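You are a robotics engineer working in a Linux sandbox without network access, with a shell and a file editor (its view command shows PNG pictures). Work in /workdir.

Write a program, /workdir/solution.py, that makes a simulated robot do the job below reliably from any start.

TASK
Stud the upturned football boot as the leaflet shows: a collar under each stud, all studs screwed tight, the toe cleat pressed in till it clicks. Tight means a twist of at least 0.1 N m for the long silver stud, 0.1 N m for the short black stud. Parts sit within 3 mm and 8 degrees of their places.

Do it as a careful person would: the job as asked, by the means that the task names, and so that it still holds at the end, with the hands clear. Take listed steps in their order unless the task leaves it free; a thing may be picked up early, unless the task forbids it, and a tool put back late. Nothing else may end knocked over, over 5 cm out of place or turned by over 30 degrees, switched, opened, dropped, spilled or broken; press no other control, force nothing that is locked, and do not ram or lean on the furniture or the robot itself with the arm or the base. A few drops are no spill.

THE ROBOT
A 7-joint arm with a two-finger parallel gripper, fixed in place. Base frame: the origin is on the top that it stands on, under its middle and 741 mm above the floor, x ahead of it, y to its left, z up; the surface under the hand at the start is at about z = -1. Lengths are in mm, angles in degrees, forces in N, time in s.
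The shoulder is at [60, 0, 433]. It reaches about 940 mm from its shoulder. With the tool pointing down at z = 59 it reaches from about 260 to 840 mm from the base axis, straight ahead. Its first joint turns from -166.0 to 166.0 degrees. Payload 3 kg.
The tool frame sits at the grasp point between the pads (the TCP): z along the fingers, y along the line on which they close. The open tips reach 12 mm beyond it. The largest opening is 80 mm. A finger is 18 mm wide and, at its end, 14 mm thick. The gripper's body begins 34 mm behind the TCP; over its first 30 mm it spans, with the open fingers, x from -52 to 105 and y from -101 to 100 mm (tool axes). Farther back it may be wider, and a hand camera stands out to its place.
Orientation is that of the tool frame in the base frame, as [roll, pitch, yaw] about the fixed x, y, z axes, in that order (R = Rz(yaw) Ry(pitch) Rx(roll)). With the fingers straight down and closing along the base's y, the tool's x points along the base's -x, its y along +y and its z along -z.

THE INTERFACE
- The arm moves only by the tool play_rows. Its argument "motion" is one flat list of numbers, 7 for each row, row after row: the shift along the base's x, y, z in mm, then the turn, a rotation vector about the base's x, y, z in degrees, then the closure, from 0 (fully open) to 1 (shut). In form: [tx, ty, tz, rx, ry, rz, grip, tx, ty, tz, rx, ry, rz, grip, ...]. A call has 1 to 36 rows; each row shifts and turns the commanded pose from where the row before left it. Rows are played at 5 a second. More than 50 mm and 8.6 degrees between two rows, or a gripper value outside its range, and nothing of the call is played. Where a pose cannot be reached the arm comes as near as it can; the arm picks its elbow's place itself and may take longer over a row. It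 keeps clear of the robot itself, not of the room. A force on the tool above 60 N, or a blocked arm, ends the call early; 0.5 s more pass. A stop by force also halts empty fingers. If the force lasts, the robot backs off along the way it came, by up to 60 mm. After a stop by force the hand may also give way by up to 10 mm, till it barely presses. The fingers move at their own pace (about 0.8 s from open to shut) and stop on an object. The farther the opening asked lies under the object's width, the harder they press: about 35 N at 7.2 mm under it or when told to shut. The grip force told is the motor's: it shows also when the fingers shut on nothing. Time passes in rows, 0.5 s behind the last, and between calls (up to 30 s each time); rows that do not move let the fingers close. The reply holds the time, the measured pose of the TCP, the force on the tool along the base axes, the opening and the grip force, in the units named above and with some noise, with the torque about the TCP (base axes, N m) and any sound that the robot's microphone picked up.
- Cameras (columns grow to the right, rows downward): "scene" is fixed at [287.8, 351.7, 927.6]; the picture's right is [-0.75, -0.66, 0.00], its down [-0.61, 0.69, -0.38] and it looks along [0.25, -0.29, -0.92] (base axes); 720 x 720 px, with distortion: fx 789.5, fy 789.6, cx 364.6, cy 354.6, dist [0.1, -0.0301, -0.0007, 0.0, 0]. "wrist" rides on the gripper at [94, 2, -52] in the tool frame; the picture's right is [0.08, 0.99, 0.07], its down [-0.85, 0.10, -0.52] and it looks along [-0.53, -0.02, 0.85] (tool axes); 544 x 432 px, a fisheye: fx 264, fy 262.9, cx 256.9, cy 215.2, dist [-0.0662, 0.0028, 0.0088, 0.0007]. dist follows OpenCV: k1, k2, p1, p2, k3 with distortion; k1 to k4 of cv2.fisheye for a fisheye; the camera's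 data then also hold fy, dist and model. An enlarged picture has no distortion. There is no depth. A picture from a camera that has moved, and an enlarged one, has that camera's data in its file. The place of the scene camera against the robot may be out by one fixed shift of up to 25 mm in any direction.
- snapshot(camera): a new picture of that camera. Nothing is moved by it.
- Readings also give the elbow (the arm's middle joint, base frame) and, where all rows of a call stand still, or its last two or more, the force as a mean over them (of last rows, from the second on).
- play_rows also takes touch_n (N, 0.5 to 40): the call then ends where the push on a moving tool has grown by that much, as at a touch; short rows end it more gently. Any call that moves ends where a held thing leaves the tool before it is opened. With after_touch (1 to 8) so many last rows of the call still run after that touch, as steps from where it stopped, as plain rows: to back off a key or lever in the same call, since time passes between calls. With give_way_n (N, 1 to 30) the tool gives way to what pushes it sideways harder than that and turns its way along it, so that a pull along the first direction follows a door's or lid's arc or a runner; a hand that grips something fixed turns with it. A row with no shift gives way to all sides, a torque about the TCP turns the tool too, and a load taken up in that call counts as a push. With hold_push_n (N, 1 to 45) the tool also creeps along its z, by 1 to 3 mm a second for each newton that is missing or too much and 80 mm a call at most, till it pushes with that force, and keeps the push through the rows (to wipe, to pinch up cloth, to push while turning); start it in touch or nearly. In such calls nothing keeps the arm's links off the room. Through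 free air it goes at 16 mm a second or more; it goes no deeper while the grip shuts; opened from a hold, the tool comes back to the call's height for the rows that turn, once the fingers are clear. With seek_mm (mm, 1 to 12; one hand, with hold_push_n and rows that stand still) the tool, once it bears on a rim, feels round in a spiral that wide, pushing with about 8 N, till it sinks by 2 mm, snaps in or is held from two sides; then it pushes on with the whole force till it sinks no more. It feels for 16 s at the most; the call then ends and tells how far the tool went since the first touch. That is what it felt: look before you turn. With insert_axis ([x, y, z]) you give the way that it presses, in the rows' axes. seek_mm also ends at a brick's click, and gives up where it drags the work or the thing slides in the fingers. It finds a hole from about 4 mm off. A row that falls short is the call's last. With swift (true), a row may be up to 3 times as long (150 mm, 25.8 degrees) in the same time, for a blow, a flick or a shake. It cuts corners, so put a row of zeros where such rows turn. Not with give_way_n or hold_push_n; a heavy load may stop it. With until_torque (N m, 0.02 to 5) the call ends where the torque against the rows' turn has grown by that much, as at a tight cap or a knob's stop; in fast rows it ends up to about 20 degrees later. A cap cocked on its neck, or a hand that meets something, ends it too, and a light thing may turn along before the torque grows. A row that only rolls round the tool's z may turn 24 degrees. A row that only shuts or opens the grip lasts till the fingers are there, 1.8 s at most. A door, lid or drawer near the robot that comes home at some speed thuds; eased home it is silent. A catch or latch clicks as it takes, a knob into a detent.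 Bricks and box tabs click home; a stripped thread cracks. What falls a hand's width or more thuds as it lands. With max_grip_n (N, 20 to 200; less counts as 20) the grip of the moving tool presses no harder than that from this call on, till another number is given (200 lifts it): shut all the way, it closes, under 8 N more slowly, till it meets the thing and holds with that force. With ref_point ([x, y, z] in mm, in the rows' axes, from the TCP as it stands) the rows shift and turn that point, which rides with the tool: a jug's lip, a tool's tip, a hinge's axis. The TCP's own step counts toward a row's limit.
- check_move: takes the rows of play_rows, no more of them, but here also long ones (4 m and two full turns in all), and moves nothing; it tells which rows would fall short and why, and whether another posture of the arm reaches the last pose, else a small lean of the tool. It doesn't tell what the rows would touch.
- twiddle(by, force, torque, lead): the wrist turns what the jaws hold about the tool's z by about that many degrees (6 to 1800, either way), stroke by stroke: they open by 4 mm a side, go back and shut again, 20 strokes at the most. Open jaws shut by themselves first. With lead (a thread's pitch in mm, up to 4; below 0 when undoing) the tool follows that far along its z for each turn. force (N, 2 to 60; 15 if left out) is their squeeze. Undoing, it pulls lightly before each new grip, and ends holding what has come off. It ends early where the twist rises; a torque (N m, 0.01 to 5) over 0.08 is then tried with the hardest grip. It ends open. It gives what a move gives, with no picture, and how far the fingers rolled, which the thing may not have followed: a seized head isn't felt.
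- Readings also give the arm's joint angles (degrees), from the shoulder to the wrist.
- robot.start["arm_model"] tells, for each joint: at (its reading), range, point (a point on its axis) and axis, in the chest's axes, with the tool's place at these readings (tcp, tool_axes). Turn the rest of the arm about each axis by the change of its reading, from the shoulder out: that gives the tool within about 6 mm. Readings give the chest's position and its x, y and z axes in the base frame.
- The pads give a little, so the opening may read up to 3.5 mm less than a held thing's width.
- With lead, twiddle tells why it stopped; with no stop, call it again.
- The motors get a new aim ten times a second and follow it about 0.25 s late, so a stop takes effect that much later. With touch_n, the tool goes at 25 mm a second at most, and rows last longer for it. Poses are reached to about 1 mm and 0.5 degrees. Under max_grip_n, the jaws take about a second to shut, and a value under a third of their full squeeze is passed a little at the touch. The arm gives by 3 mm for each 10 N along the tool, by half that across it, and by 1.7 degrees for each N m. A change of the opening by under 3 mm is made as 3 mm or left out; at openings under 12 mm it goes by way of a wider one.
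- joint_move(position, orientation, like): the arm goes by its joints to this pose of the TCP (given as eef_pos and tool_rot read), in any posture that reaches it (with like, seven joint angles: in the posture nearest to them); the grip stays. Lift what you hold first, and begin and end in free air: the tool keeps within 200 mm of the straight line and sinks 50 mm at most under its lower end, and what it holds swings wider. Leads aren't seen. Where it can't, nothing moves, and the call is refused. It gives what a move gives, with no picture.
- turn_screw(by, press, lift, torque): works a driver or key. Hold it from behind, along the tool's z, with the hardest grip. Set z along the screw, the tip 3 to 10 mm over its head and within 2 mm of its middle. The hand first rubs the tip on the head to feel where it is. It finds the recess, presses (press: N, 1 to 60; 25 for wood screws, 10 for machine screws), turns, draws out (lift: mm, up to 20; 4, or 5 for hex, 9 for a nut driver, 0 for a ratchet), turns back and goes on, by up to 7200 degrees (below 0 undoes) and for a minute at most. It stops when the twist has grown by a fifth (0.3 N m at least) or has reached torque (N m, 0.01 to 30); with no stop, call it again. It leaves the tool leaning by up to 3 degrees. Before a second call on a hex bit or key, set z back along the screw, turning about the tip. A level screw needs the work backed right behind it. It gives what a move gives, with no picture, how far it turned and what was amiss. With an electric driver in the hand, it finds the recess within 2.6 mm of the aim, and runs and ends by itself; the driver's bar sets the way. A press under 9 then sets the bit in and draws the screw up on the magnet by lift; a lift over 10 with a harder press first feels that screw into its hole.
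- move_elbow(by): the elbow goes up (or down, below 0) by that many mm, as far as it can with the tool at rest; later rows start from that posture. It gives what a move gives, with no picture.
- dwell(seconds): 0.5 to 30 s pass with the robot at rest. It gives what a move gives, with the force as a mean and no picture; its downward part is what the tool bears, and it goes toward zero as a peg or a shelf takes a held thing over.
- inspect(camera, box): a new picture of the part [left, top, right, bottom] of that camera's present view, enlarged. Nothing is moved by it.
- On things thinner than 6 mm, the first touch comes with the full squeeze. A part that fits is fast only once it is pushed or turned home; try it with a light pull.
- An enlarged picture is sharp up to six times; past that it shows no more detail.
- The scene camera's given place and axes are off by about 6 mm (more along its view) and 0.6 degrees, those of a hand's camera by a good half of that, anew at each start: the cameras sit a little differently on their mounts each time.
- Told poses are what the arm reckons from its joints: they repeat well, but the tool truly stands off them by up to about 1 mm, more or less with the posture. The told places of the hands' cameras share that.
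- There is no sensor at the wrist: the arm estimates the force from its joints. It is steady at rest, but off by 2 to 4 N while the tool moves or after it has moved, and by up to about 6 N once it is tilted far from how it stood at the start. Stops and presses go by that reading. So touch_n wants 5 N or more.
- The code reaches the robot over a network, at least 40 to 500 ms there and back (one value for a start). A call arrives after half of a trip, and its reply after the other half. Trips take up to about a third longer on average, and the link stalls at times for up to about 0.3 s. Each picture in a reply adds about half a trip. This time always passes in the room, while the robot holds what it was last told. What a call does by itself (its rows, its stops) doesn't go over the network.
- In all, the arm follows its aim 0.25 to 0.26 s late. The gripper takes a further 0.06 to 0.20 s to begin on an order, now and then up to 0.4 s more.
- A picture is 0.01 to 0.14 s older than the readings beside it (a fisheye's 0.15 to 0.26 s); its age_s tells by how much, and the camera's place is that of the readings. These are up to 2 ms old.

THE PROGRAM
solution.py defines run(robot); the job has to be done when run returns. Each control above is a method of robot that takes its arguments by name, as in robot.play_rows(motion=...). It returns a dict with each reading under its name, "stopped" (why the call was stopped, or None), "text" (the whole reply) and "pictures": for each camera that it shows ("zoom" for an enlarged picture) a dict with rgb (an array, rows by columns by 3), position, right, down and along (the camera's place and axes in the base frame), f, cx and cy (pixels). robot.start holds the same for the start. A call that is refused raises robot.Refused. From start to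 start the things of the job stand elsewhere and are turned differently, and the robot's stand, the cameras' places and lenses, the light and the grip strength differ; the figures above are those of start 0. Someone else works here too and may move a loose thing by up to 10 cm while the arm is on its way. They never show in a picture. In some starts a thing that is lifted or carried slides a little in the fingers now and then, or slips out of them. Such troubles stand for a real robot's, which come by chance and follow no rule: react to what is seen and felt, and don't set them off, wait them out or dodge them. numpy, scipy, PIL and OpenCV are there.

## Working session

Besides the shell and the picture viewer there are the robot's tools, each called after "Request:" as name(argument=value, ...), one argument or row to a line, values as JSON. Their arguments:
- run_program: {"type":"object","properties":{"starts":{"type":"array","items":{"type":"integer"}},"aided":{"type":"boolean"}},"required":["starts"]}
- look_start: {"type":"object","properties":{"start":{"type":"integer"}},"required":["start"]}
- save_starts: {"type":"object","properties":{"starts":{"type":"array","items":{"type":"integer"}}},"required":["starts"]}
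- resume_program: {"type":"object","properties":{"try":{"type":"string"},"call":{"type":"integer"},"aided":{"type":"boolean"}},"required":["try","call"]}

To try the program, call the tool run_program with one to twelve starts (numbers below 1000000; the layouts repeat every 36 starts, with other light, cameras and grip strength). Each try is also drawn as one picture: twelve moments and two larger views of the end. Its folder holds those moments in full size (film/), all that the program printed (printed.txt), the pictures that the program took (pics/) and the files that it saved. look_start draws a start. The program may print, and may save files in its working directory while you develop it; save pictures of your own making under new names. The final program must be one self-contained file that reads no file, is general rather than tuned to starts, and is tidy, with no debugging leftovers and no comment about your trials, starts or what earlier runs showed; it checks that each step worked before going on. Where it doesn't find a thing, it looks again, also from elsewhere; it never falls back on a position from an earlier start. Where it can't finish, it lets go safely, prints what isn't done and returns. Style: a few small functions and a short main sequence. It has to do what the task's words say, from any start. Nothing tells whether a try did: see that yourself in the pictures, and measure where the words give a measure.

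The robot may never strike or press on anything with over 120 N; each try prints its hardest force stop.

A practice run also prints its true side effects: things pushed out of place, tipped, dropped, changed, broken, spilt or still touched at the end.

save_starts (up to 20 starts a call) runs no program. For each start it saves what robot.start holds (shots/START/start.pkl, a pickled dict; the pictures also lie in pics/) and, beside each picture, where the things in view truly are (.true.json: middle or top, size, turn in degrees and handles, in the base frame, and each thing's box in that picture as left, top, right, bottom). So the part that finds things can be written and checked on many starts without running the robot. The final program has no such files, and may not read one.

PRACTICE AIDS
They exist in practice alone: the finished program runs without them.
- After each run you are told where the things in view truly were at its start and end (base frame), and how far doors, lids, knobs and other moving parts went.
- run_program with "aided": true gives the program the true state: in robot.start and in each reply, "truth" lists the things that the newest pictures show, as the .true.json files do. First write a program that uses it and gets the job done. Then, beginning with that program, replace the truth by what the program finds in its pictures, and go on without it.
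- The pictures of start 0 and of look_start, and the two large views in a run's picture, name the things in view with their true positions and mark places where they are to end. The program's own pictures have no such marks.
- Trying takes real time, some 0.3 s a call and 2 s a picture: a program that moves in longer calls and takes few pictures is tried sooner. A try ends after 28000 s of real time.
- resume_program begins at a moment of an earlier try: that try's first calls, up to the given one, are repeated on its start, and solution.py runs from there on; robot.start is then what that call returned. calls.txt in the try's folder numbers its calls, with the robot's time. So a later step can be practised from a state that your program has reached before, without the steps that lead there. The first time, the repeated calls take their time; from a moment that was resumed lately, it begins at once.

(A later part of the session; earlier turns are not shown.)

```bash
cd /workdir && ls && wc -l src/*.py && cat src/00_head.py src/10_view.py src/20_shapes.py src/25_arm.py
```

```text
__pycache__
dev
mk.sh
pics
runs
shots
solution.py
src
start0
view
   44 src/00_head.py
  217 src/10_view.py
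   54 src/20_shapes.py
  212 src/25_arm.py
   76 src/30_find.py
  249 src/40_bench.py
  134 src/50_room.py
  207 src/60_fetch.py
  175 src/70_fit.py
   63 src/80_main.py
 1431 total
"""Stud an upturned football boot: collars, screwed studs and a pressed-in toe cleat.

Lengths are in mm, angles in degrees.  All things are found by matching edge models to the
pictures.  The models are drawn at scale 1; the scale of the set is measured on the boot.
"""
import collections
import contextlib
import itertools
from dataclasses import dataclass, replace

import cv2
import numpy as np
from scipy import ndimage
from scipy.optimize import least_squares
from scipy.spatial import ConvexHull
from scipy.spatial.transform import Rotation

UP = np.array([0.0, 0.0, 1.0])


class Trouble(Exception):
    """A step did not work."""


def turn(*rotvec):
    return Rotation.from_rotvec(rotvec, degrees=True).as_matrix()


def unit(v):
    return v / (np.linalg.norm(v, axis=-1, keepdims=True) + 1e-12)


def bearing(v):
    return float(np.degrees(np.arctan2(v[1], v[0])))


def wrap(angle, period=360):
    return (angle + period / 2) % period - period / 2


def grid(*axes):
    return np.array(list(itertools.product(*axes)), float)


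# ---------------------------------------------------------------- pictures

@dataclass
class View:
    """A picture with its camera.  The columns of `axes` are right, down and along."""
    rgb: np.ndarray
    pos: np.ndarray
    axes: np.ndarray
    focal: np.ndarray
    centre: np.ndarray
    fisheye: np.ndarray = None

    @classmethod
    def of(cls, pic):
        axes = Rotation.from_matrix(np.c_[pic["right"], pic["down"], pic["along"]]).as_matrix()
        return cls(pic["rgb"], np.array(pic["position"], float), axes,
                   np.array([pic["f"], pic.get("fy", pic["f"])]), np.array([pic["cx"], pic["cy"]]), pic.get("dist"))

    def project(self, points):
        q = (points - self.pos) @ self.axes
        if self.fisheye is None:
            return self.centre + self.focal * q[..., :2] / np.maximum(q[..., 2:], 1.0)
        t = np.arctan2(np.hypot(q[..., :1], q[..., 1:2]), q[..., 2:])
        return self.centre + self.focal * unit(q[..., :2]) * t * np.polyval([*self.fisheye[::-1], 1], t * t)

    def at_height(self, point, z):
        """The point at height z on the line of sight through `point`."""
        return self.pos + (point - self.pos) * (z - self.pos[2]) / (point[2] - self.pos[2])

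    def patch(self, middle, half, mm, from_above=False):
        """The view round a point, free of distortion, at `mm` a pixel; NaN where nothing is seen."""
        along = -UP if from_above else unit(middle - self.pos)
        right = np.array([1.0, 0, 0]) if from_above else unit(np.cross(self.axes[:, 1], along))
        axes = np.c_[right, np.cross(along, right), along]
        n = int(half / mm)
        steps = np.arange(-n, n + 1) * mm
        uv = self.project(middle + steps[None, :, None] * axes[:, 0] + steps[:, None, None] * axes[:, 1])
        shrink = np.linalg.norm(uv[n, n + 1] - uv[n, n])
        source = cv2.GaussianBlur(self.rgb.astype(np.float32), (0, 0), float(np.clip(0.35 * shrink, 0.3, 4)))
        rgb = cv2.remap(source, uv.astype(np.float32), None, cv2.INTER_LINEAR, borderValue=[np.nan] * 3)
        q = (middle - self.pos) @ axes
        return View(rgb, self.pos, axes, np.full(2, q[2] / mm), n - q[:2] / mm)

    def gradients(self, blur):
        shade = cv2.GaussianBlur(np.log(self.rgb + 12), (0, 0), blur)
        return [np.nan_to_num(g) for g in np.gradient(shade, axis=(1, 0))]

    def edge_field(self, blur, faint=0.03):
        """Edge directions as vectors of doubled angle, of length 1 on any clear edge."""
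        gx, gy = self.gradients(blur)
        return doubled(gx, gy).sum(2) / ((gx * gx + gy * gy).sum(2, keepdims=True) + np.float32(faint ** 2))


def doubled(x, y):
    return np.stack([x * x - y * y, 2 * x * y], -1)


def sample(image, uv):
    return cv2.remap(image, uv.astype(np.float32), None, cv2.INTER_LINEAR)


# ---------------------------------------------------------------- edge models

def ring(radius, z, sides=32, x=0.0, y=0.0):
    a = np.arange(sides) * 2 * np.pi / sides
    return np.c_[x + radius * np.cos(a), y + radius * np.sin(a), np.full(sides, z)]


def lathe(*profile, **where):
    return np.vstack([ring(radius, z, **where) for radius, z in profile])


def planes_of(corners):
    return np.unique(ConvexHull(corners).equations.round(5), axis=0)


def outside(planes, points):
    """How far points lie outside a convex solid."""
    return (points @ planes[:, :3].T + planes[:, 3]).max(-1)


def hidden_by(planes, points, eye):
    """Which points a convex solid, given by its planes, hides from the eye."""
    rate = (eye - points) @ planes[:, :3].T + 1e-9
    t = -(points @ planes[:, :3].T + planes[:, 3] + 0.15) / rate
    return np.where(rate < 0, t, 0).max(-1) < np.where(rate > 0, t, 1).min(-1)


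class Shape:
    """Edges of convex solids, and flat loops (points, +1 or -1 for the side that they show to)."""

    def __init__(self, solids, loops=(), step=1.0, inner=0.7):
        self.inner = inner
        self.corners = np.vstack([*solids, *(loop for loop, _ in loops)])
        self.radius = np.linalg.norm(self.corners, axis=1).max()
        self.solids, lines = [], []
        for solid in solids:
            hull = ConvexHull(solid)
            self.solids.append(planes_of(solid))
            normals = hull.equations[:, :3]
            for i, k in np.argwhere(hull.neighbors > np.arange(len(normals))[:, None]):
                n, m = normals[i], normals[hull.neighbors[i, k]]
                if n @ m < 0.9999:
                    lines.append((*solid[np.delete(hull.simplices[i], k)], n, m, n @ m < 0.7))
        for loop, side in loops:
            lines += [(a, b, UP * side, UP * side, True) for a, b in zip(loop, np.roll(loop, 1, 0))]
        rows = []
        for a, b, n, m, sharp in lines:
            count = max(1, round(np.linalg.norm(b - a) / step))
            rows += [(a + (b - a) * (i + 0.5) / count, (b - a) / count, n, m, sharp) for i in range(count)]
        self.points, self.runs, self.left, self.right, self.sharp = map(np.array, zip(*rows))


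@dataclass
class Thing:
    kind: str
    p: np.ndarray
    R: np.ndarray
    scale: float
    score: float = 0.0

    def world(self, points):
        return self.p + self.scale * np.asarray(points) @ self.R.T

    def local(self, points):
        return (points - self.p) @ self.R / self.scale

    @property
    def middle(self):
        return self.world([0, 0, 4])

    @property
    def tilt(self):
        return float(np.degrees(np.arccos(np.clip(self.R[2, 2], -1, 1))))

    def edges(self, view, screens=()):
        """Visible edge samples: places, pixels, normals in the picture and weights."""
        shape, eye = SHAPES[self.kind], self.local(view.pos)
        a, b = [((eye - shape.points) * n).sum(1) > 0 for n in (shape.left, shape.right)]
        seen = np.flatnonzero((a ^ b) | (a & shape.sharp))
        for planes in shape.solids:
            seen = seen[~hidden_by(planes, shape.points[seen], eye)]
        for planes in screens:
            seen = seen[~hidden_by(planes, self.world(shape.points[seen]), view.pos)]
        points = self.world(shape.points[seen])
        uv = view.project(points)
        run = view.project(self.world(shape.points[seen] + shape.runs[seen])) - uv
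        sight = unit(shape.points[seen] - eye)
        aside = shape.points[seen] + 40 * sight + [[[0.6]], [[-0.6]]] * unit(np.cross(shape.runs[seen], sight))
        inner = np.all(sum(hidden_by(planes, aside, eye) for planes in shape.solids), axis=0)
        return points, uv, unit(run[:, ::-1] * [1, -1]), np.hypot(*run.T) * np.where(inner, shape.inner, 1.0)


def best(things):
    return max(things, key=lambda thing: thing.score)


def slide(patch, field, thing, screens=()):
    """Shift a thing across a patch to where its edges match the edge field best."""
    _, uv, normal, weight = thing.edges(patch, screens)
    if len(uv) < 6 or np.ptp(uv, axis=0).max() > len(field) - 3:
        return replace(thing, score=0.0)
    corner = np.floor(uv.min(0))
    u, v = (uv - corner).round().astype(int).T
    template = np.zeros((v.max() + 1, u.max() + 1, 2), np.float32)
    np.add.at(template, (v, u), doubled(*normal.T) * weight[:, None] / weight.sum())
    _, score, _, place = cv2.minMaxLoc(cv2.matchTemplate(field, template, cv2.TM_CCORR))
    mm = (thing.p - patch.pos) @ patch.axes[:, 2] / patch.focal[0]
    return replace(thing, p=thing.p + patch.axes[:, :2] @ (place - corner) * mm, score=score)


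def match(view, guesses, reach, mm, screens=()):
    """Look for a thing within `reach` of some guesses; gives them shifted, the best first."""
    radius = SHAPES[guesses[0].kind].radius * guesses[0].scale
    perspective = 1 + 0.4 * min(1, radius / np.linalg.norm(guesses[0].p - view.pos))
    patch = view.patch(guesses[0].p, radius * perspective + reach, mm)
    field = patch.edge_field(1.1)
    found = [(slide(patch, field, guess, screens), guess.p[2]) for guess in guesses]
    return sorted((replace(t, p=view.at_height(t.p, z)) for t, z in found), key=lambda t: -t.score)


def refine(view, thing, freedom, mm, screens=()):
    """Fit a thing's edges to the picture.  Each row of `freedom` is a shift and a turn that it may make."""
    patch = view.patch(thing.p, SHAPES[thing.kind].radius * thing.scale * 1.2 + 16 * mm, mm)
    gx, gy = patch.gradients(0.9)
    offsets = np.arange(-8, 8.1, 0.25)
    start, x = thing, np.zeros(len(freedom))
    for width in (5, 4, 3, 2.5, 2, 2, 2):
        points, uv, normal, weight = thing.edges(patch, screens)
        if len(uv) < 6:
            return replace(thing, score=0.0)
        line = uv[:, None] + offsets[:, None] * normal[:, None]
        across = sample(gx, line) * normal[:, :1, None] + sample(gy, line) * normal[:, 1:, None]
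        strength = np.linalg.norm(across, axis=2)
        peaks = (strength == ndimage.maximum_filter1d(strength, 7)) * strength ** 2 / (strength ** 2 + 0.03 ** 2)
        peaks *= np.exp(-0.5 * (offsets / width) ** 2)
        miss = offsets[peaks.argmax(1)]
        trust = weight * mm * peaks.max(1) / (1 + (2.5 * miss / width) ** 2)
        moves = freedom[:, None, :3] + np.cross(np.radians(freedom[:, None, 3:]), points - thing.p)
        slope = ((patch.project(points + 0.01 * moves) - uv) * normal).sum(2) * 100
        x += np.linalg.solve(slope * trust @ slope.T + np.eye(len(x)), slope @ (trust * miss) - x)
        thing = replace(start, p=start.p + x @ freedom[:, :3], R=turn(*x @ freedom[:, 3:]) @ start.R)
    return replace(thing, score=agreement(patch.edge_field(1.4, 0.01), uv, normal, weight))


def agreement(field, uv, normal, weight):
    """The share of a model's edges that the picture bears out, in the direction where that is least."""
    met = (sample(field, uv[None])[0] * doubled(*normal.T)).sum(1)
    spread = normal.T * weight
    return float(np.linalg.eigvals(np.linalg.solve(spread @ normal + np.eye(2), spread * met @ normal)).real.min())


def freedom(shift, turns, axes=np.eye(3)):
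    """How far a fit may shift along and turn about each of three axes."""
    return np.diag([*shift, *turns]) @ np.kron(np.eye(2), axes.T)




# ---------------------------------------------------------------- the things of the job

def stud_shape(*crown, inner):
    return Shape([lathe((8.55, 0), (8.55, 8.4), sides=6), lathe((7.2, 8.4), *crown),
                  lathe((2.4, -SHANK), (2.4, 0), sides=16)], [(ring(*crown[-1]), 1)], inner=inner)


def cleat_shape():
    corner = [(0.6, 0), (1.7, 0.8), (2, 2), (2, 10), (1.7, 11.2), (0.6, 12)]
    body = np.vstack([lathe(*corner, sides=12, x=x, y=y) for x, y in grid((-10.6, 10.6), (-4.1, 4.1))])
    return Shape([body, *(lathe((1.2, -PIN), (2.1, 2 - PIN), (2.1, 0), sides=16, x=x) for x in (-7, 7))])


# The boot's frame lies in the sole, x toward the toe.  A part's frame lies in the face that it sits on.
SHANK, PIN, INSERT, COLLAR = 7.0, 8.0, 5.8, 8.1
TABLE, BOARD, PLATE, RACK = -124, -112, -104, -98.5
HEEL = [(-90, 20, 0), (-90, -20, 0)]
FOREFOOT = [(26, 29.3, 0), (76, 26.7, 0), (26, -26.7, 0), (76, -29.3, 0)]
TOE, WAIST = (112.2, -4, 0), (-30, -8, 0)
LEDGES = [(-32, -15, 0), (104, -4, 0)]
SOLE = np.array([(x, y, 0) for x, y in [
    (-133, 0), (-130, 14), (-122, 27), (-111, 35), (-100, 37.5), (-15, 41), (25, 47.3), (50, 49), (75, 47),
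    (100, 37.4), (120, 21.7), (130, 8), (133.5, -7), (130, -22), (120, -33), (100, -45), (80, -50.5), (62, -51.6),
    (40, -49.8), (20, -44.7), (-6, -37), (-20, -34.7), (-75, -39), (-100, -39.3), (-112, -36), (-122, -28),
    (-130, -16)]])
TRAYS = [grid((-280, 280), (-130, 130), (TABLE, BOARD)), grid((163, 253), (-68, 68), (BOARD, RACK)),
         grid((-225, -195), (-107, -63), (BOARD, RACK))]
SLOTS = np.r_[grid((185, 231), (-46, 0, 46), [RACK]), [(-210, -85, RACK)]]
SHAPES = {
    "board": Shape(TRAYS, step=4),
    "leaflet": Shape([], [(np.array([(-210, 0, 2), (210, 0, 2), (210, 72, 126), (-210, 72, 126)]), 1)], step=4),
    "boot": Shape([lathe((4.5, 0), (4.5, INSERT), sides=10, x=x, y=y) for x, y, _ in HEEL + FOREFOOT],
                  [(SOLE, 1)] + [(ring(2.5, 0, 8, TOE[0], TOE[1] + y), 1) for y in (-7, 7)], step=2.5),
    "insert": Shape([lathe((4.5, 0), (4.5, INSERT))], [(ring(2.6, INSERT - 0.5), 1)]),
    "holes": Shape([], [(ring(2.5, 0, x=x), 1) for x in (-7, 7)]),
    "blue collar": Shape([lathe((11.3, 0), (11.3, 3.8), (8.9, COLLAR))], [(ring(5.1, COLLAR), 1), (ring(5.1, 0), -1)]),
    "silver stud": stud_shape((6.2, 13), (4.1, 16.1), inner=0.8),
    "black stud": stud_shape((5.7, 10.5), (4, 11.9), inner=0.25),
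    "cleat": cleat_shape(),
}
SHAPES["orange collar"] = SHAPES["blue collar"]
STEPS = [(kind, site) for kind, sites in [("blue collar", HEEL), ("silver stud", HEEL), ("orange collar", FOREFOOT),
                                          ("black stud", FOREFOOT), ("cleat", [TOE])] for site in sites]


def seat(boot, kind, site):
    """A thing in its place on the boot."""
    return Thing(kind, boot.world(site + COLLAR * ("stud" in kind) * UP), turn(0, 0, 90) @ boot.R, boot.scale)


def landmarks(boot):
    return [seat(boot, "insert", site) for site in HEEL + FOREFOOT] + [seat(boot, "holes", TOE)]


# ---------------------------------------------------------------- the arm

SHOULDER, LIMBS = np.array([60.0, 0.0, 433.0]), np.array([327, 393])
TIP, HOVER, START_TURN, TORQUE = 12.0, 30.0, 45, 0.2


def tool_axes(heading, pitch=0.0):
    """Fingers down, the camera toward `heading`; a positive pitch raises the camera."""
    return turn(0, 0, heading) @ turn(0, -pitch, 0) @ np.diag([1, -1, -1])


def attitude(hand):
    """Heading and pitch."""
    return bearing(hand.R[:, 1]) + 90, bearing([-hand.R[2, 2], hand.R[2, 0]])


def hand_at(p, R):
    return Thing("hand", np.asarray(p, float), R, 1.0)


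def shifted(thing, shift):
    return replace(thing, p=thing.p + shift)


def raised(thing, height):
    return shifted(thing, height * UP)


def motion_between(a, b):
    """The shift and the turn that lead from one pose to another."""
    return np.r_[b.p - a.p, Rotation.from_matrix(b.R @ a.R.T).as_rotvec(True)]


def to_polar(hand):
    """Azimuth, radius, height, two angles of lean, and the last joint's spin from the middle of its range."""
    azimuth = bearing(hand.p - SHOULDER)
    R = turn(0, 0, -azimuth) @ hand.R
    lean = unit(np.cross(R[:, 2], UP)) * (180 - hand.tilt)
    spin = wrap(225 - bearing(turn(*-lean) @ R[:, 0]))
    return np.array([azimuth, np.hypot(*(hand.p - SHOULDER)[:2]), hand.p[2], *lean[:2], spin])


def from_polar(azimuth, radius, z, lean_x, lean_y, spin):
    about = turn(0, 0, azimuth)
    return hand_at(SHOULDER * [1, 1, 0] + about @ [radius, 0, z], about @ turn(lean_x, lean_y, 0) @ tool_axes(225 - spin))


def wrist(hand):
    flange = hand.world([0, 0, -207])
    return flange + hand.R[:, :2] @ unit(hand.local(SHOULDER)[:2]) * 88


def posture(hand):
    """About the joint angles for a pose, with the elbow straight up."""
    azimuth, _, _, _, lean, spin = to_polar(hand)
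    reach = wrist(hand) - SHOULDER
    far, rise = np.linalg.norm(reach), np.degrees(np.arcsin(unit(reach)[2]))
    a, b = np.degrees(np.arccos(np.clip((far ** 2 + LIMBS ** 2 - LIMBS[::-1] ** 2) / (2 * far * LIMBS), -1, 1)))
    return np.array([azimuth, 75.4 - rise - a, 0, a + b + 26.7, 0, 77.9 + rise - b + lean, spin - 45])


def route(arm, goal, height):
    """Poses up to a height, across and down again; near the base the hand keeps off and leans out."""
    corners = np.array([to_polar(hand) for hand in (arm.aim, arm.aim, goal, goal)])
    corners[1:3, 2] = max(height, arm.aim.p[2], goal.p[2])
    corners[:2, 5] += 360 * round((arm.joints[6] + 45 - corners[0, 5]) / 360)
    poses = []
    for a, b in zip(corners, corners[1:]):
        count = int(np.linalg.norm((b - a) / [3, 35, 35, 5, 5, 7]) + 1.9)
        for q, p in zip(np.linspace(a, b, count), np.linspace(from_polar(*a).p, from_polar(*b).p, count) - SHOULDER):
            q[:2] = bearing(p), max(np.hypot(*p[:2]), min(q[1], 330))
            while posture(from_polar(*q))[3] > 167 and q[4] < 40:
                q[4] += 2
            poses.append(from_polar(*q))
    return poses + [goal]


class Arm:
    def __init__(self, robot):
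        self.robot, self.reply = robot, robot.start
        self.aim, self.gap = self.hand, self.opening
        view = View.of(robot.start["pictures"]["wrist"])
        self.lens = replace(view, pos=self.hand.local(view.pos), axes=self.hand.R.T @ view.axes)
        self.mount, self.skin = np.zeros(6), body_skin(self.lens)
        self.load, self.span, self.failed, self.sounds = None, 0.0, [], ""

    @property
    def hand(self):
        return hand_at(self.reply["eef_pos"], Rotation.from_euler("xyz", self.reply["tool_rot"], True).as_matrix())

    @property
    def opening(self):
        return self.reply["opening"]

    @property
    def joints(self):
        return self.reply["joint angles"]

    @property
    def held(self):
        return replace(self.load, p=self.hand.world(self.load.p), R=self.hand.R @ self.load.R)

    def holds(self, part):
        self.load = replace(part, p=self.hand.local(part.p), R=self.hand.R.T @ part.R)

    def bringing(self, point, R):
        """The hand, with axes R, that brings the held part to a point."""
        return hand_at(point - R @ self.load.p, R)

    @contextlib.contextmanager
    def attempt(self, hand):
        """Remember a pose as one to avoid if what is done there fails."""
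        try:
            yield
        except Trouble:
            self.failed.append(hand)
            raise

    def play(self, steps, **options):
        """Play shifts and turns; tells whether they were stopped."""
        for i in range(0, len(steps), 36):
            self.reply = self.robot.play_rows(motion=self.rows(steps[i:i + 36]), **options)
            self.sounds += self.reply["text"].partition("heard:")[2].partition("\n")[0]
            if "out of reach" in self.reply["text"]:
                self.aim = self.hand
                raise Trouble("a pose is out of reach")
            if self.reply["stopped"]:
                self.aim = self.hand
                return True
        return False

    def rows(self, steps):
        return [float(x) for step in steps for x in (*step, max(0, 1 - self.gap / 80))]

    def follow(self, poses, step=45, rest=0, **options):
        steps = []
        for pose in poses:
            move = motion_between(self.aim, pose)
            count = int(max(np.linalg.norm(move[:3]) / step, np.linalg.norm(move[3:]) / 8.4)) + 1
            steps += [move / count] * count
            self.aim = pose
        stopped = self.play(steps + [np.zeros(6)] * rest, **options)
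        drift = 0.3 * motion_between(self.aim, self.hand)
        self.aim = hand_at(self.aim.p + drift[:3], turn(*drift[3:]) @ self.aim.R)
        return stopped

    def reaches(self, goal, *further):
        """Whether the joints allow the way to a pose and on from there; only leaning ones are in doubt."""
        poses = [self.aim, *route(self, goal, 230)[::-4][::-1], *further]
        steps = list(map(motion_between, poses, poses[1:]))
        return goal.tilt > 172 or "would fall short" not in self.robot.check_move(motion=self.rows(steps))

    def go(self, goal, height, **descent):
        poses = route(self, goal, height)
        summit = max(range(len(poses)), key=lambda i: (round(poses[i].p[2]), i))
        if self.follow(poses[:summit]) or self.square_elbow(self.aim) or self.follow(poses[summit:], rest=2, **descent):
            raise Trouble("the hand is stopped on its way")

    def square_elbow(self, pose):
        """If the shoulder joints have twisted against each other, take a plain posture in free air over a pose."""
        if abs(self.joints[2]) > 35 and abs(to_polar(pose)[3]) < 8:
            clear, pose = (raised(hand, max(0, 250 - hand.p[2])) for hand in (self.aim, pose))
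            with contextlib.suppress(Trouble):
                self.follow([clear])
            if self.hand.p[2] > 200:
                with contextlib.suppress(self.robot.Refused):
                    angles = Rotation.from_matrix(pose.R).as_euler("xyz", True)
                    self.reply, self.aim = self.robot.joint_move(
                        position=pose.p.tolist(), orientation=angles.tolist(), like=posture(pose).tolist()), pose

    def touch_down(self, hand, step=1):
        """Go straight down toward a pose; tells whether something was met."""
        met = self.follow([hand], step=step, touch_n=6)
        if met and np.hypot(*(self.hand.p - hand.p)[:2]) < 2:
            self.aim = raised(hand, self.hand.p[2] - hand.p[2])
        return met

    def lower(self, hand, beyond=0):
        """Feel the way down to a pose, or a little beyond it, slowly at the end; gives the height over it."""
        if not self.touch_down(raised(hand, 4), 3.5):
            self.touch_down(raised(hand, -beyond))
        return self.hand.p[2] - hand.p[2]

    def lift(self, height):
        self.follow([raised(self.aim, height)], step=12, rest=2)

    def jaws(self, gap, force=20):
        self.gap = gap
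        self.play([np.zeros(6)] * 2, max_grip_n=force)

    def twiddle(self):
        """Turn what stands between the jaws; tells whether it has come tight."""
        self.reply = self.robot.twiddle(by=950, lead=0.8, force=30, torque=TORQUE)
        self.aim = self.hand
        return "rose to the torque" in self.reply["text"]

    def look(self, point=None, half=30):
        """The wrist camera's picture, or an enlarged one of `half` mm to each side of a point."""
        if point is None:
            return remount(View.of(self.robot.snapshot(camera="wrist")["pictures"]["wrist"]), self.mount)
        size = np.array(self.lens.rgb.shape[1::-1])
        spot = self.hand.local(point)
        reach = np.clip(self.lens.focal[0] * np.arctan(half / np.linalg.norm(spot - self.lens.pos)), 40, 170)
        middle = np.clip(self.lens.project(spot), reach, size - reach)
        reply = self.robot.inspect(camera="wrist", box=[int(x) for x in (*(middle - reach), *(middle + reach))])
        return remount(View.of(reply["pictures"]["zoom"]), self.mount)


def remount(view, change):
    return replace(view, pos=view.pos + view.axes @ change[:3], axes=view.axes @ turn(*change[3:]))
```

```bash
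cd /workdir && cat src/30_find.py src/40_bench.py
```

```text
# ---------------------------------------------------------------- finding the boot

def spot_boot(view):
    """Search a whole picture for the sole."""
    middle = np.array([400.0, 0, -TABLE])
    patch = view.patch(middle, 560, 3, from_above=True)
    field = patch.edge_field(1.2, 0.1)
    boot = best(slide(patch, field, Thing("boot", middle, turn(0, 0, yaw), scale))
                for yaw, scale in grid(range(0, 360, 4), (0.91, 0.96, 1.01, 1.06, 1.11)))
    return best(refine(view, replace(boot, p=view.at_height(boot.p, -TABLE * scale), scale=scale),
                       freedom([5, 5, 0], [0, 0, 3]), 1.2) for scale in np.arange(0.88, 1.13, 0.015))


def find_boot(arm):
    for azimuth in (None, 10, 55, -35, 90, -80):
        if azimuth is not None:
            arm.go(from_polar(azimuth, 470, 420, 0, 0, 45), 420)
        boot = spot_boot(arm.look())
        if boot.score > 0.52:
            return boot
    raise Trouble("the boot is nowhere to be seen")


def track_boot(view, boot, reach, turns=(0,)):
    boot = match(view, [replace(boot, R=turn(0, 0, yaw) @ boot.R) for yaw in turns], reach, 2)[0]
    return refine(view, boot, freedom([3, 3, 0], [0, 0, 2]), 0.8)


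def adjust(boot, sightings, height_doubt):
    """Solve for the camera's mount and the boot's pose and scale from sightings of the landmarks."""
    def changed(x):
        return replace(boot, p=boot.p + x[6:9], R=turn(0, 0, x[9]) @ boot.R, scale=boot.scale + x[10] / 100)

    def misses(x):
        marks = landmarks(changed(x))
        miss = np.ravel([(remount(view, x[:6]).project(marks[i].p) - uv) / view.focal
                         * np.linalg.norm(marks[i].p - view.pos) / 0.2 for view, i, uv in sightings])
        return np.r_[miss / (1 + miss ** 2) ** 0.25, x / [4, 4, 5, 0.5, 0.5, 0.5, 30, 30, height_doubt, 10, 3]]

    x = least_squares(misses, np.zeros(11)).x
    return x[:6], changed(x)


def above(point, lean=0, spin=45):
    return from_polar(bearing(point - SHOULDER), np.hypot(*(point - SHOULDER)[:2]), point[2], 0, lean, spin)


def feel_sole(arm, boot):
    arm.gap = 16
    arm.go(above(boot.world(WAIST) + 25 * UP), boot.p[2] + 50)
    if not arm.touch_down(raised(arm.aim, -25), 0.8):
        raise Trouble("the sole is not where it seemed to be")
    return arm.hand.p[2] - TIP


def calibrate(arm, guess):
    """View the sole from many sides and touch it, to learn how the camera sits and just where the boot stands."""
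    boot, sightings = guess, []
    for x, height, lean, spin in [(0, 190, 0, 45), (0, 130, 0, -45), (60, 50, 0, -135), (60, 50, 0, -45),
                                  (-70, 50, 0, -45), (0, 90, 25, 45), (0, 100, -15, 45), (-70, 50, 0, 135),
                                  (60, 50, 0, 135), (60, 50, 0, 45)]:
        arm.go(above(boot.world([x, -10, height]), lean, spin), 0 if sightings else 340)
        view = arm.look(boot.world([x, 0, 0]), 75 if x else 160)
        for i, mark in enumerate(landmarks(boot if x else track_boot(view, boot, 30))):
            mark = refine(view, match(view, [mark], 6, 0.35)[0], freedom([1, 1, 0], [0, 0, 0]), 0.2)
            if mark.score > 0.45 and np.abs(view.project(mark.p) / len(view.rgb) - 0.5).max() < 0.45:
                sightings.append((remount(view, -arm.mount), i, view.project(mark.p)))
        arm.mount, boot = adjust(guess, sightings, 10)
    note('calib', len(sightings), arm.mount, boot)
    if len(sightings) < 20:
        raise Trouble("the inserts cannot be made out")
    arm.mount, boot = adjust(raised(boot, feel_sole(arm, boot) - boot.p[2]), sightings, 0.02)
    note('calib', len(sightings), arm.mount, boot)
    return boot


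# ---------------------------------------------------------------- the bench and its loose parts

ROBOT_FOOT = [grid((-170, 147), (-116, 216), (55, 102)), lathe((95, 100), (85, 520), sides=12, x=SHOULDER[0])]
LEAFLET = np.array([(x, y, z) for x in (-210, 210) for y, z in ((0, 0), (0, 3), (151, 265), (193, 0))])
WALL = grid((-1500, 1500), (170, 900), (0, 1500))
TINTS = {"blue collar": (-0.2, 0.5, -0.4), "orange collar": (0.72, -0.6, -0.5), "black stud": (0.1, -0.05, -0.9),
         "silver stud": (0.12, -0.05, -0.2), "cleat": (0, 0, 0.1)}


@dataclass
class Bench:
    """What is known of the things on the table."""
    boot: Thing
    board: Thing
    leaflet: Thing
    white: np.ndarray
    home: Thing
    loose: tuple = ()
    done: int = 0
    surveys: int = 0
    leeway: float = 0.0
    board_follows: bool = False

    def on_boot(self):
        return landmarks(self.boot)[:6] + [seat(self.boot, *step) for step in STEPS[:self.done]]

    def needed(self):
        return collections.Counter(kind for kind, _ in STEPS[self.done:])

    def forget(self, point):
        self.loose = [part for part in self.loose if np.linalg.norm(part.middle - point) > 12]

    def enter(self, part):
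        self.forget(part.middle)
        self.loose.append(part)

    def carries(self, part):
        return self.board.local(part.middle)[2] > BOARD

    def boot_has_room(self):
        """Whether the stand is on the board and clear of loose parts, and the board clear of the leaflet."""
        return (all(outside(self.floors()[4][0], part.p) > 14 for part in self.loose)
                and np.all(np.abs(self.board.local(self.boot.p)[:2] + [15, 0]) < [38, 65])
                and self.leaflet.local(self.board.world(TRAYS[0] * [0.75, 1, 1]))[:, 1].max() < -2)

    def floors(self):
        """Solids that a part may lie on, from the table up, each with the height of its top."""
        solids = [self.board.world(grid((-2000, 2000), (-2000, 2000), (2 * TABLE, TABLE))),
                  *map(self.board.world, TRAYS), self.boot.world(grid((-136, 136), (-65, 65), (BOARD, PLATE))),
                  self.boot.world(np.r_[SOLE, SOLE + PLATE * UP])]
        return [(planes_of(solid), solid[:, 2].max()) for solid in solids]

    def furniture(self):
        solids = [*ROBOT_FOOT, self.leaflet.world(LEAFLET), self.leaflet.world(WALL)]
        return [planes for planes, _ in self.floors()] + list(map(planes_of, solids))

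    def obstacles(self, apart_from):
        """Solids to keep clear of, less the leeway: they are drawn generously, and a loose part may be brushed."""
        parts = [part for part in (*self.loose, *self.on_boot()) if np.hypot(*(part.middle - apart_from)[:2]) > 11]
        return ([planes + [0, 0, 0, self.leeway / 3] for planes in self.furniture()]
                + [np.c_[FACETS, self.leeway - (part.world(SHAPES[part.kind].corners) @ FACETS.T).max(0)] for part in parts])

    def moved(self, shift, with_board):
        """The bench as it would be with the boot shifted."""
        along = shift * with_board
        return replace(self, boot=shifted(self.boot, shift), board=shifted(self.board, along),
                       loose=[shifted(part, along * self.carries(part)) for part in self.loose])


FACETS = np.r_[ring(1, 0, 12), [UP]]
CORE = ring(8, 4, 12)


def ground(floors, points):
    """The height of the highest floor under each point."""
    return np.max([np.where(outside(planes, points * [1, 1, 0] + (top - 1) * UP) < 0, top, -np.inf)
                   for planes, top in floors], axis=0)


def stances(kind, at_slot):
    """The ways in which a part may lie or lean; only a slot holds a stud or the cleat upright."""
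    if "collar" in kind:
        ways = [(0, 0), (180, 0), *grid((25, 52, 128), range(0, 360, 30))]
    else:
        ways = [*grid((58, 90), range(0, 360, 15)),
                *grid([0 if at_slot else 180], range(0, 60 if "stud" in kind else 180, 15))]
    return [turn(0, 0, yaw) @ turn(*tilt * axis) for tilt, yaw in ways for axis in np.eye(3)[:1 + (kind == "cleat")]]


def rolled(part):
    """A stud turned about its axis in all the ways that look different."""
    return [replace(part, R=part.R @ turn(0, 0, roll)) for roll in range(0, 60 if "stud" in part.kind else 1, 15)]


def foot(part, whole=False):
    """The height of a part's lowest point; shank and pins count only for the whole."""
    corners = SHAPES[part.kind].corners
    return part.world(corners[whole | (corners[:, 2] >= 0)])[:, 2].min()


def rest_on(view, part, level, whole=False):
    """Move a part along the line of sight until it rests on a level."""
    middle = view.at_height(part.middle, part.middle[2] + level - foot(part, whole))
    return replace(part, p=part.p + middle - part.middle)


def below(level):
    return [np.array([[0, 0, 1, -level]])]


def plausible(bench, part, level):
    """Whether a fit rests on this level and is not a thing that belongs to the boot."""
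    floors, fixed = bench.floors(), bench.on_boot()[6 * ("collar" in part.kind):]
    return (abs(ground(floors, part.middle + ring(4, 0, 8)) - level).min() < 1
            and distance([planes for planes, top in floors if top > level] or below(level), part.world(CORE)) > -1
            and all(np.linalg.norm(part.middle - other.middle) > 14 for other in fixed))


def examine(view, bench, kind, spot, reach):
    """The best fit of a part of this kind that rests near a spot."""
    mm = np.linalg.norm(spot - view.pos) / 1000
    at_slot = np.linalg.norm(bench.board.local(spot) - SLOTS, axis=1).min() < 24
    fits = []
    for level in set(ground(bench.floors(), spot + ring(12, 0, 8))):
        screens = below(level) + [planes for planes, top in bench.floors()[:4] if top > level]
        guesses = [rest_on(view, Thing(kind, spot - 4 * R[:, 2], R, bench.boot.scale), level)
                   for R in bench.board.R @ stances(kind, at_slot)]
        guesses = sum(map(rolled, match(view, guesses, reach, 0.25 + mm, screens[:1])[:16]), [])
        for part in match(view, guesses, reach, 0.25 + mm, screens)[:6]:
            lean = 0 if part.tilt % 179 < 2 else 6
            part = rest_on(view, refine(view, part, freedom([2, 2, 0], [lean, lean, 8]), mm, screens), level)
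            fits.append(replace(part, score=(part.score - 0.005 * lean) * (1 if plausible(bench, part, level) else 0.3)))
    return best(fits)


def tint(rgb, white):
    """Redness, blueness and lightness against a reference colour."""
    return np.log((rgb + 10.0) / (white + 10.0)) @ np.array([[1, 0, 0], [-1, -1, 0.4], [0, 1, 0]])


def colour_at(view, points, percentile=50):
    return np.percentile(sample(view.rgb, view.project(points)[None])[0], percentile, axis=0)


def recognise(view, bench, kinds, spot, reach):
    """The best fit among some kinds; which kind a stud is, its shape and its lightness tell together."""
    part = best(examine(view, bench, kind, spot, reach) for kind in kinds)
    if "stud" not in part.kind or part.score < 0.3:
        return part
    lightness = tint(colour_at(view, part.world(ring(4, 6)), 15), bench.white)[2]
    silver, black = (examine(view, bench, kind, part.middle, 6) for kind in ("silver stud", "black stud"))
    return silver if silver.score + 2 * (lightness + 0.58) > black.score else black


def blobs(view, middle):
    """Spots of about a part's size that stand out in hue or lightness, each with its colour."""
    rgb = view.patch(middle, 200, 1, from_above=True).rgb
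    difference = np.nan_to_num(tint(rgb, cv2.medianBlur(np.nan_to_num(rgb).astype(np.uint8), 45)))
    contrast = np.linalg.norm(difference, axis=2)
    strength = ndimage.gaussian_filter(contrast, 5) - ndimage.gaussian_filter(contrast, 12)
    peaks = (strength == ndimage.maximum_filter(strength, 11)) & (strength > 0.018)
    for v, u in np.argwhere(peaks & ndimage.minimum_filter(rgb[..., 0] >= 0, 21, mode="constant")):
        near = np.s_[v - 8:v + 9, u - 8:u + 9]
        yield middle + [u - 200, 200 - v, 0], np.median(rgb[near][contrast[near] >= np.median(contrast[near])], axis=0)


def parts_in(view, bench, middle):
    """The loose parts that a picture shows round a point."""
    floors, furniture = bench.floors(), bench.furniture()
    for point, rgb in blobs(view, middle):
        spots = np.array([view.at_height(point, top + 5) for _, top in floors])
        spot = spots[ground(floors, spots) > spots[:, 2] - 6][-1]
        if (any(hidden_by(planes, spot[None] + 8 * UP, view.pos)[0] for planes in furniture)
                or any(np.linalg.norm(spot - part.p) < 16 for part in bench.on_boot()[6:])):
            continue
        latitude = min(0.3 + 0.12 * bench.surveys, 0.7)
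        kinds = [kind for kind in bench.needed() if np.linalg.norm(tint(rgb, bench.white) - TINTS[kind]) < latitude]
        if kinds:
            yield recognise(view, bench, kinds, spot, 8)


def find_board(view, board):
    turned = [replace(board, R=turn(0, 0, yaw) @ board.R) for yaw in range(-10, 11, 2)]
    return refine(view, match(view, turned, 80, 2.5)[0], freedom([3, 3, 0], [0, 0, 1]), 1.2)


def find_leaflet(view, board):
    guesses = [Thing("leaflet", board.world([0, 0, TABLE]) + board.R @ [x, y, 0], turn(0, 0, yaw) @ board.R, 1.0)
               for x, y, yaw in grid(range(-120, 121, 6), range(135, 220, 5), range(-8, 9, 2))]
    patch = view.patch(board.world([0, 200, TABLE]), 420, 3)
    field = patch.edge_field(1.2, 0.1)
    leaflet = max(guesses, key=lambda guess: agreement(field, *guess.edges(patch)[1:]))
    return refine(view, leaflet, freedom([3, 3, 0], [0, 0, 1]), 1.0)


def find_bench(arm, boot):
    arm.go(lookout(boot.world([30, 130, BOARD])), 330)
    view = arm.look()
    board = find_board(view, replace(boot, kind="board"))
    return Bench(boot, board, find_leaflet(view, board), colour_at(view, boot.world(SOLE * 0.5)), boot)


def relocate_boot(arm, bench):
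    for height, spin, reach in (130, 45, 40), (220, -45, 120), (220, 135, 160):
        travel(arm, bench, above(bench.boot.p + height * UP, 0, spin))
        seen = track_boot(arm.look(), bench.boot, reach, range(-reach // 3, reach // 3, 3))
        note('relocate', seen, bench.boot.local(seen.p))
        if seen.score > 0.5:
            bench.boot = refine(arm.look(seen.p, 160), seen, freedom([3, 3, 0], [0, 0, 2]), 0.5)
            return
    raise Trouble("the boot is nowhere to be seen")


def relocate_board(arm, bench):
    """Find the board anew; the parts that lie on it have gone along with it."""
    travel(arm, bench, lookout(bench.boot.world([30, 130, BOARD])))
    old, new = bench.board, find_board(arm.look(), replace(bench.board, p=bench.boot.p))
    note('board', new, old.local(new.p))
    if new.score > 0.35 and np.abs(new.world(TRAYS[0]) - old.world(TRAYS[0])).max() > 4:
        bench.board, bench.board_follows = new, np.linalg.norm(new.p - old.p) > 10
        bench.loose = [replace(part, p=new.world(old.local(part.p)), R=new.R @ old.R.T @ part.R)
                       if bench.carries(part) else part for part in bench.loose]


def lookout(point, spin=45):
    """A pose from which the camera looks steeply down on a point."""
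    radius = np.hypot(*(point - SHOULDER)[:2])
    lean = np.interp(radius, [550, 720], [25, 0]) * (spin == 45)
    return from_polar(np.clip(bearing(point - SHOULDER), -105, 105), np.clip(radius + 2 * lean, 330, 780), 330, 0, lean, spin)


def survey(arm, bench):
    """Look over the table, first where the parts are laid out, until all that are still needed are seen."""
    seen, spin = [], (45, 45, 135, -45)[bench.surveys % 4]
    bench.surveys += 1
    for i, (x, y) in enumerate([(30, 130), (210, 0), (-230, 100), (-280, -40), (0, -140), (0, 0), (300, -180), (330, 100),
                                (-450, 100), (-450, -180), (-150, -330), (150, -330), (480, -40)]):
        spot = bench.board.world([x, y, BOARD])
        with contextlib.suppress(Trouble):
            travel(arm, bench, lookout(spot, spin))
        seen += [part for part in parts_in(arm.look(spot, 175), bench, spot) if part.score > 0.45]
        bench.loose = []
        for part in sorted(seen, key=lambda part: part.score):
            bench.enter(part)
        if i >= 3 and not bench.needed() - collections.Counter(part.kind for part in bench.loose):
            break
    note('survey', *(f"{p.kind} {p.score:.2f} t{p.tilt:.0f} {p.middle.round()};" for p in bench.loose)); keep('bench%d' % arm.robot.n, dict(bench.__dict__, mount=arm.mount))
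```

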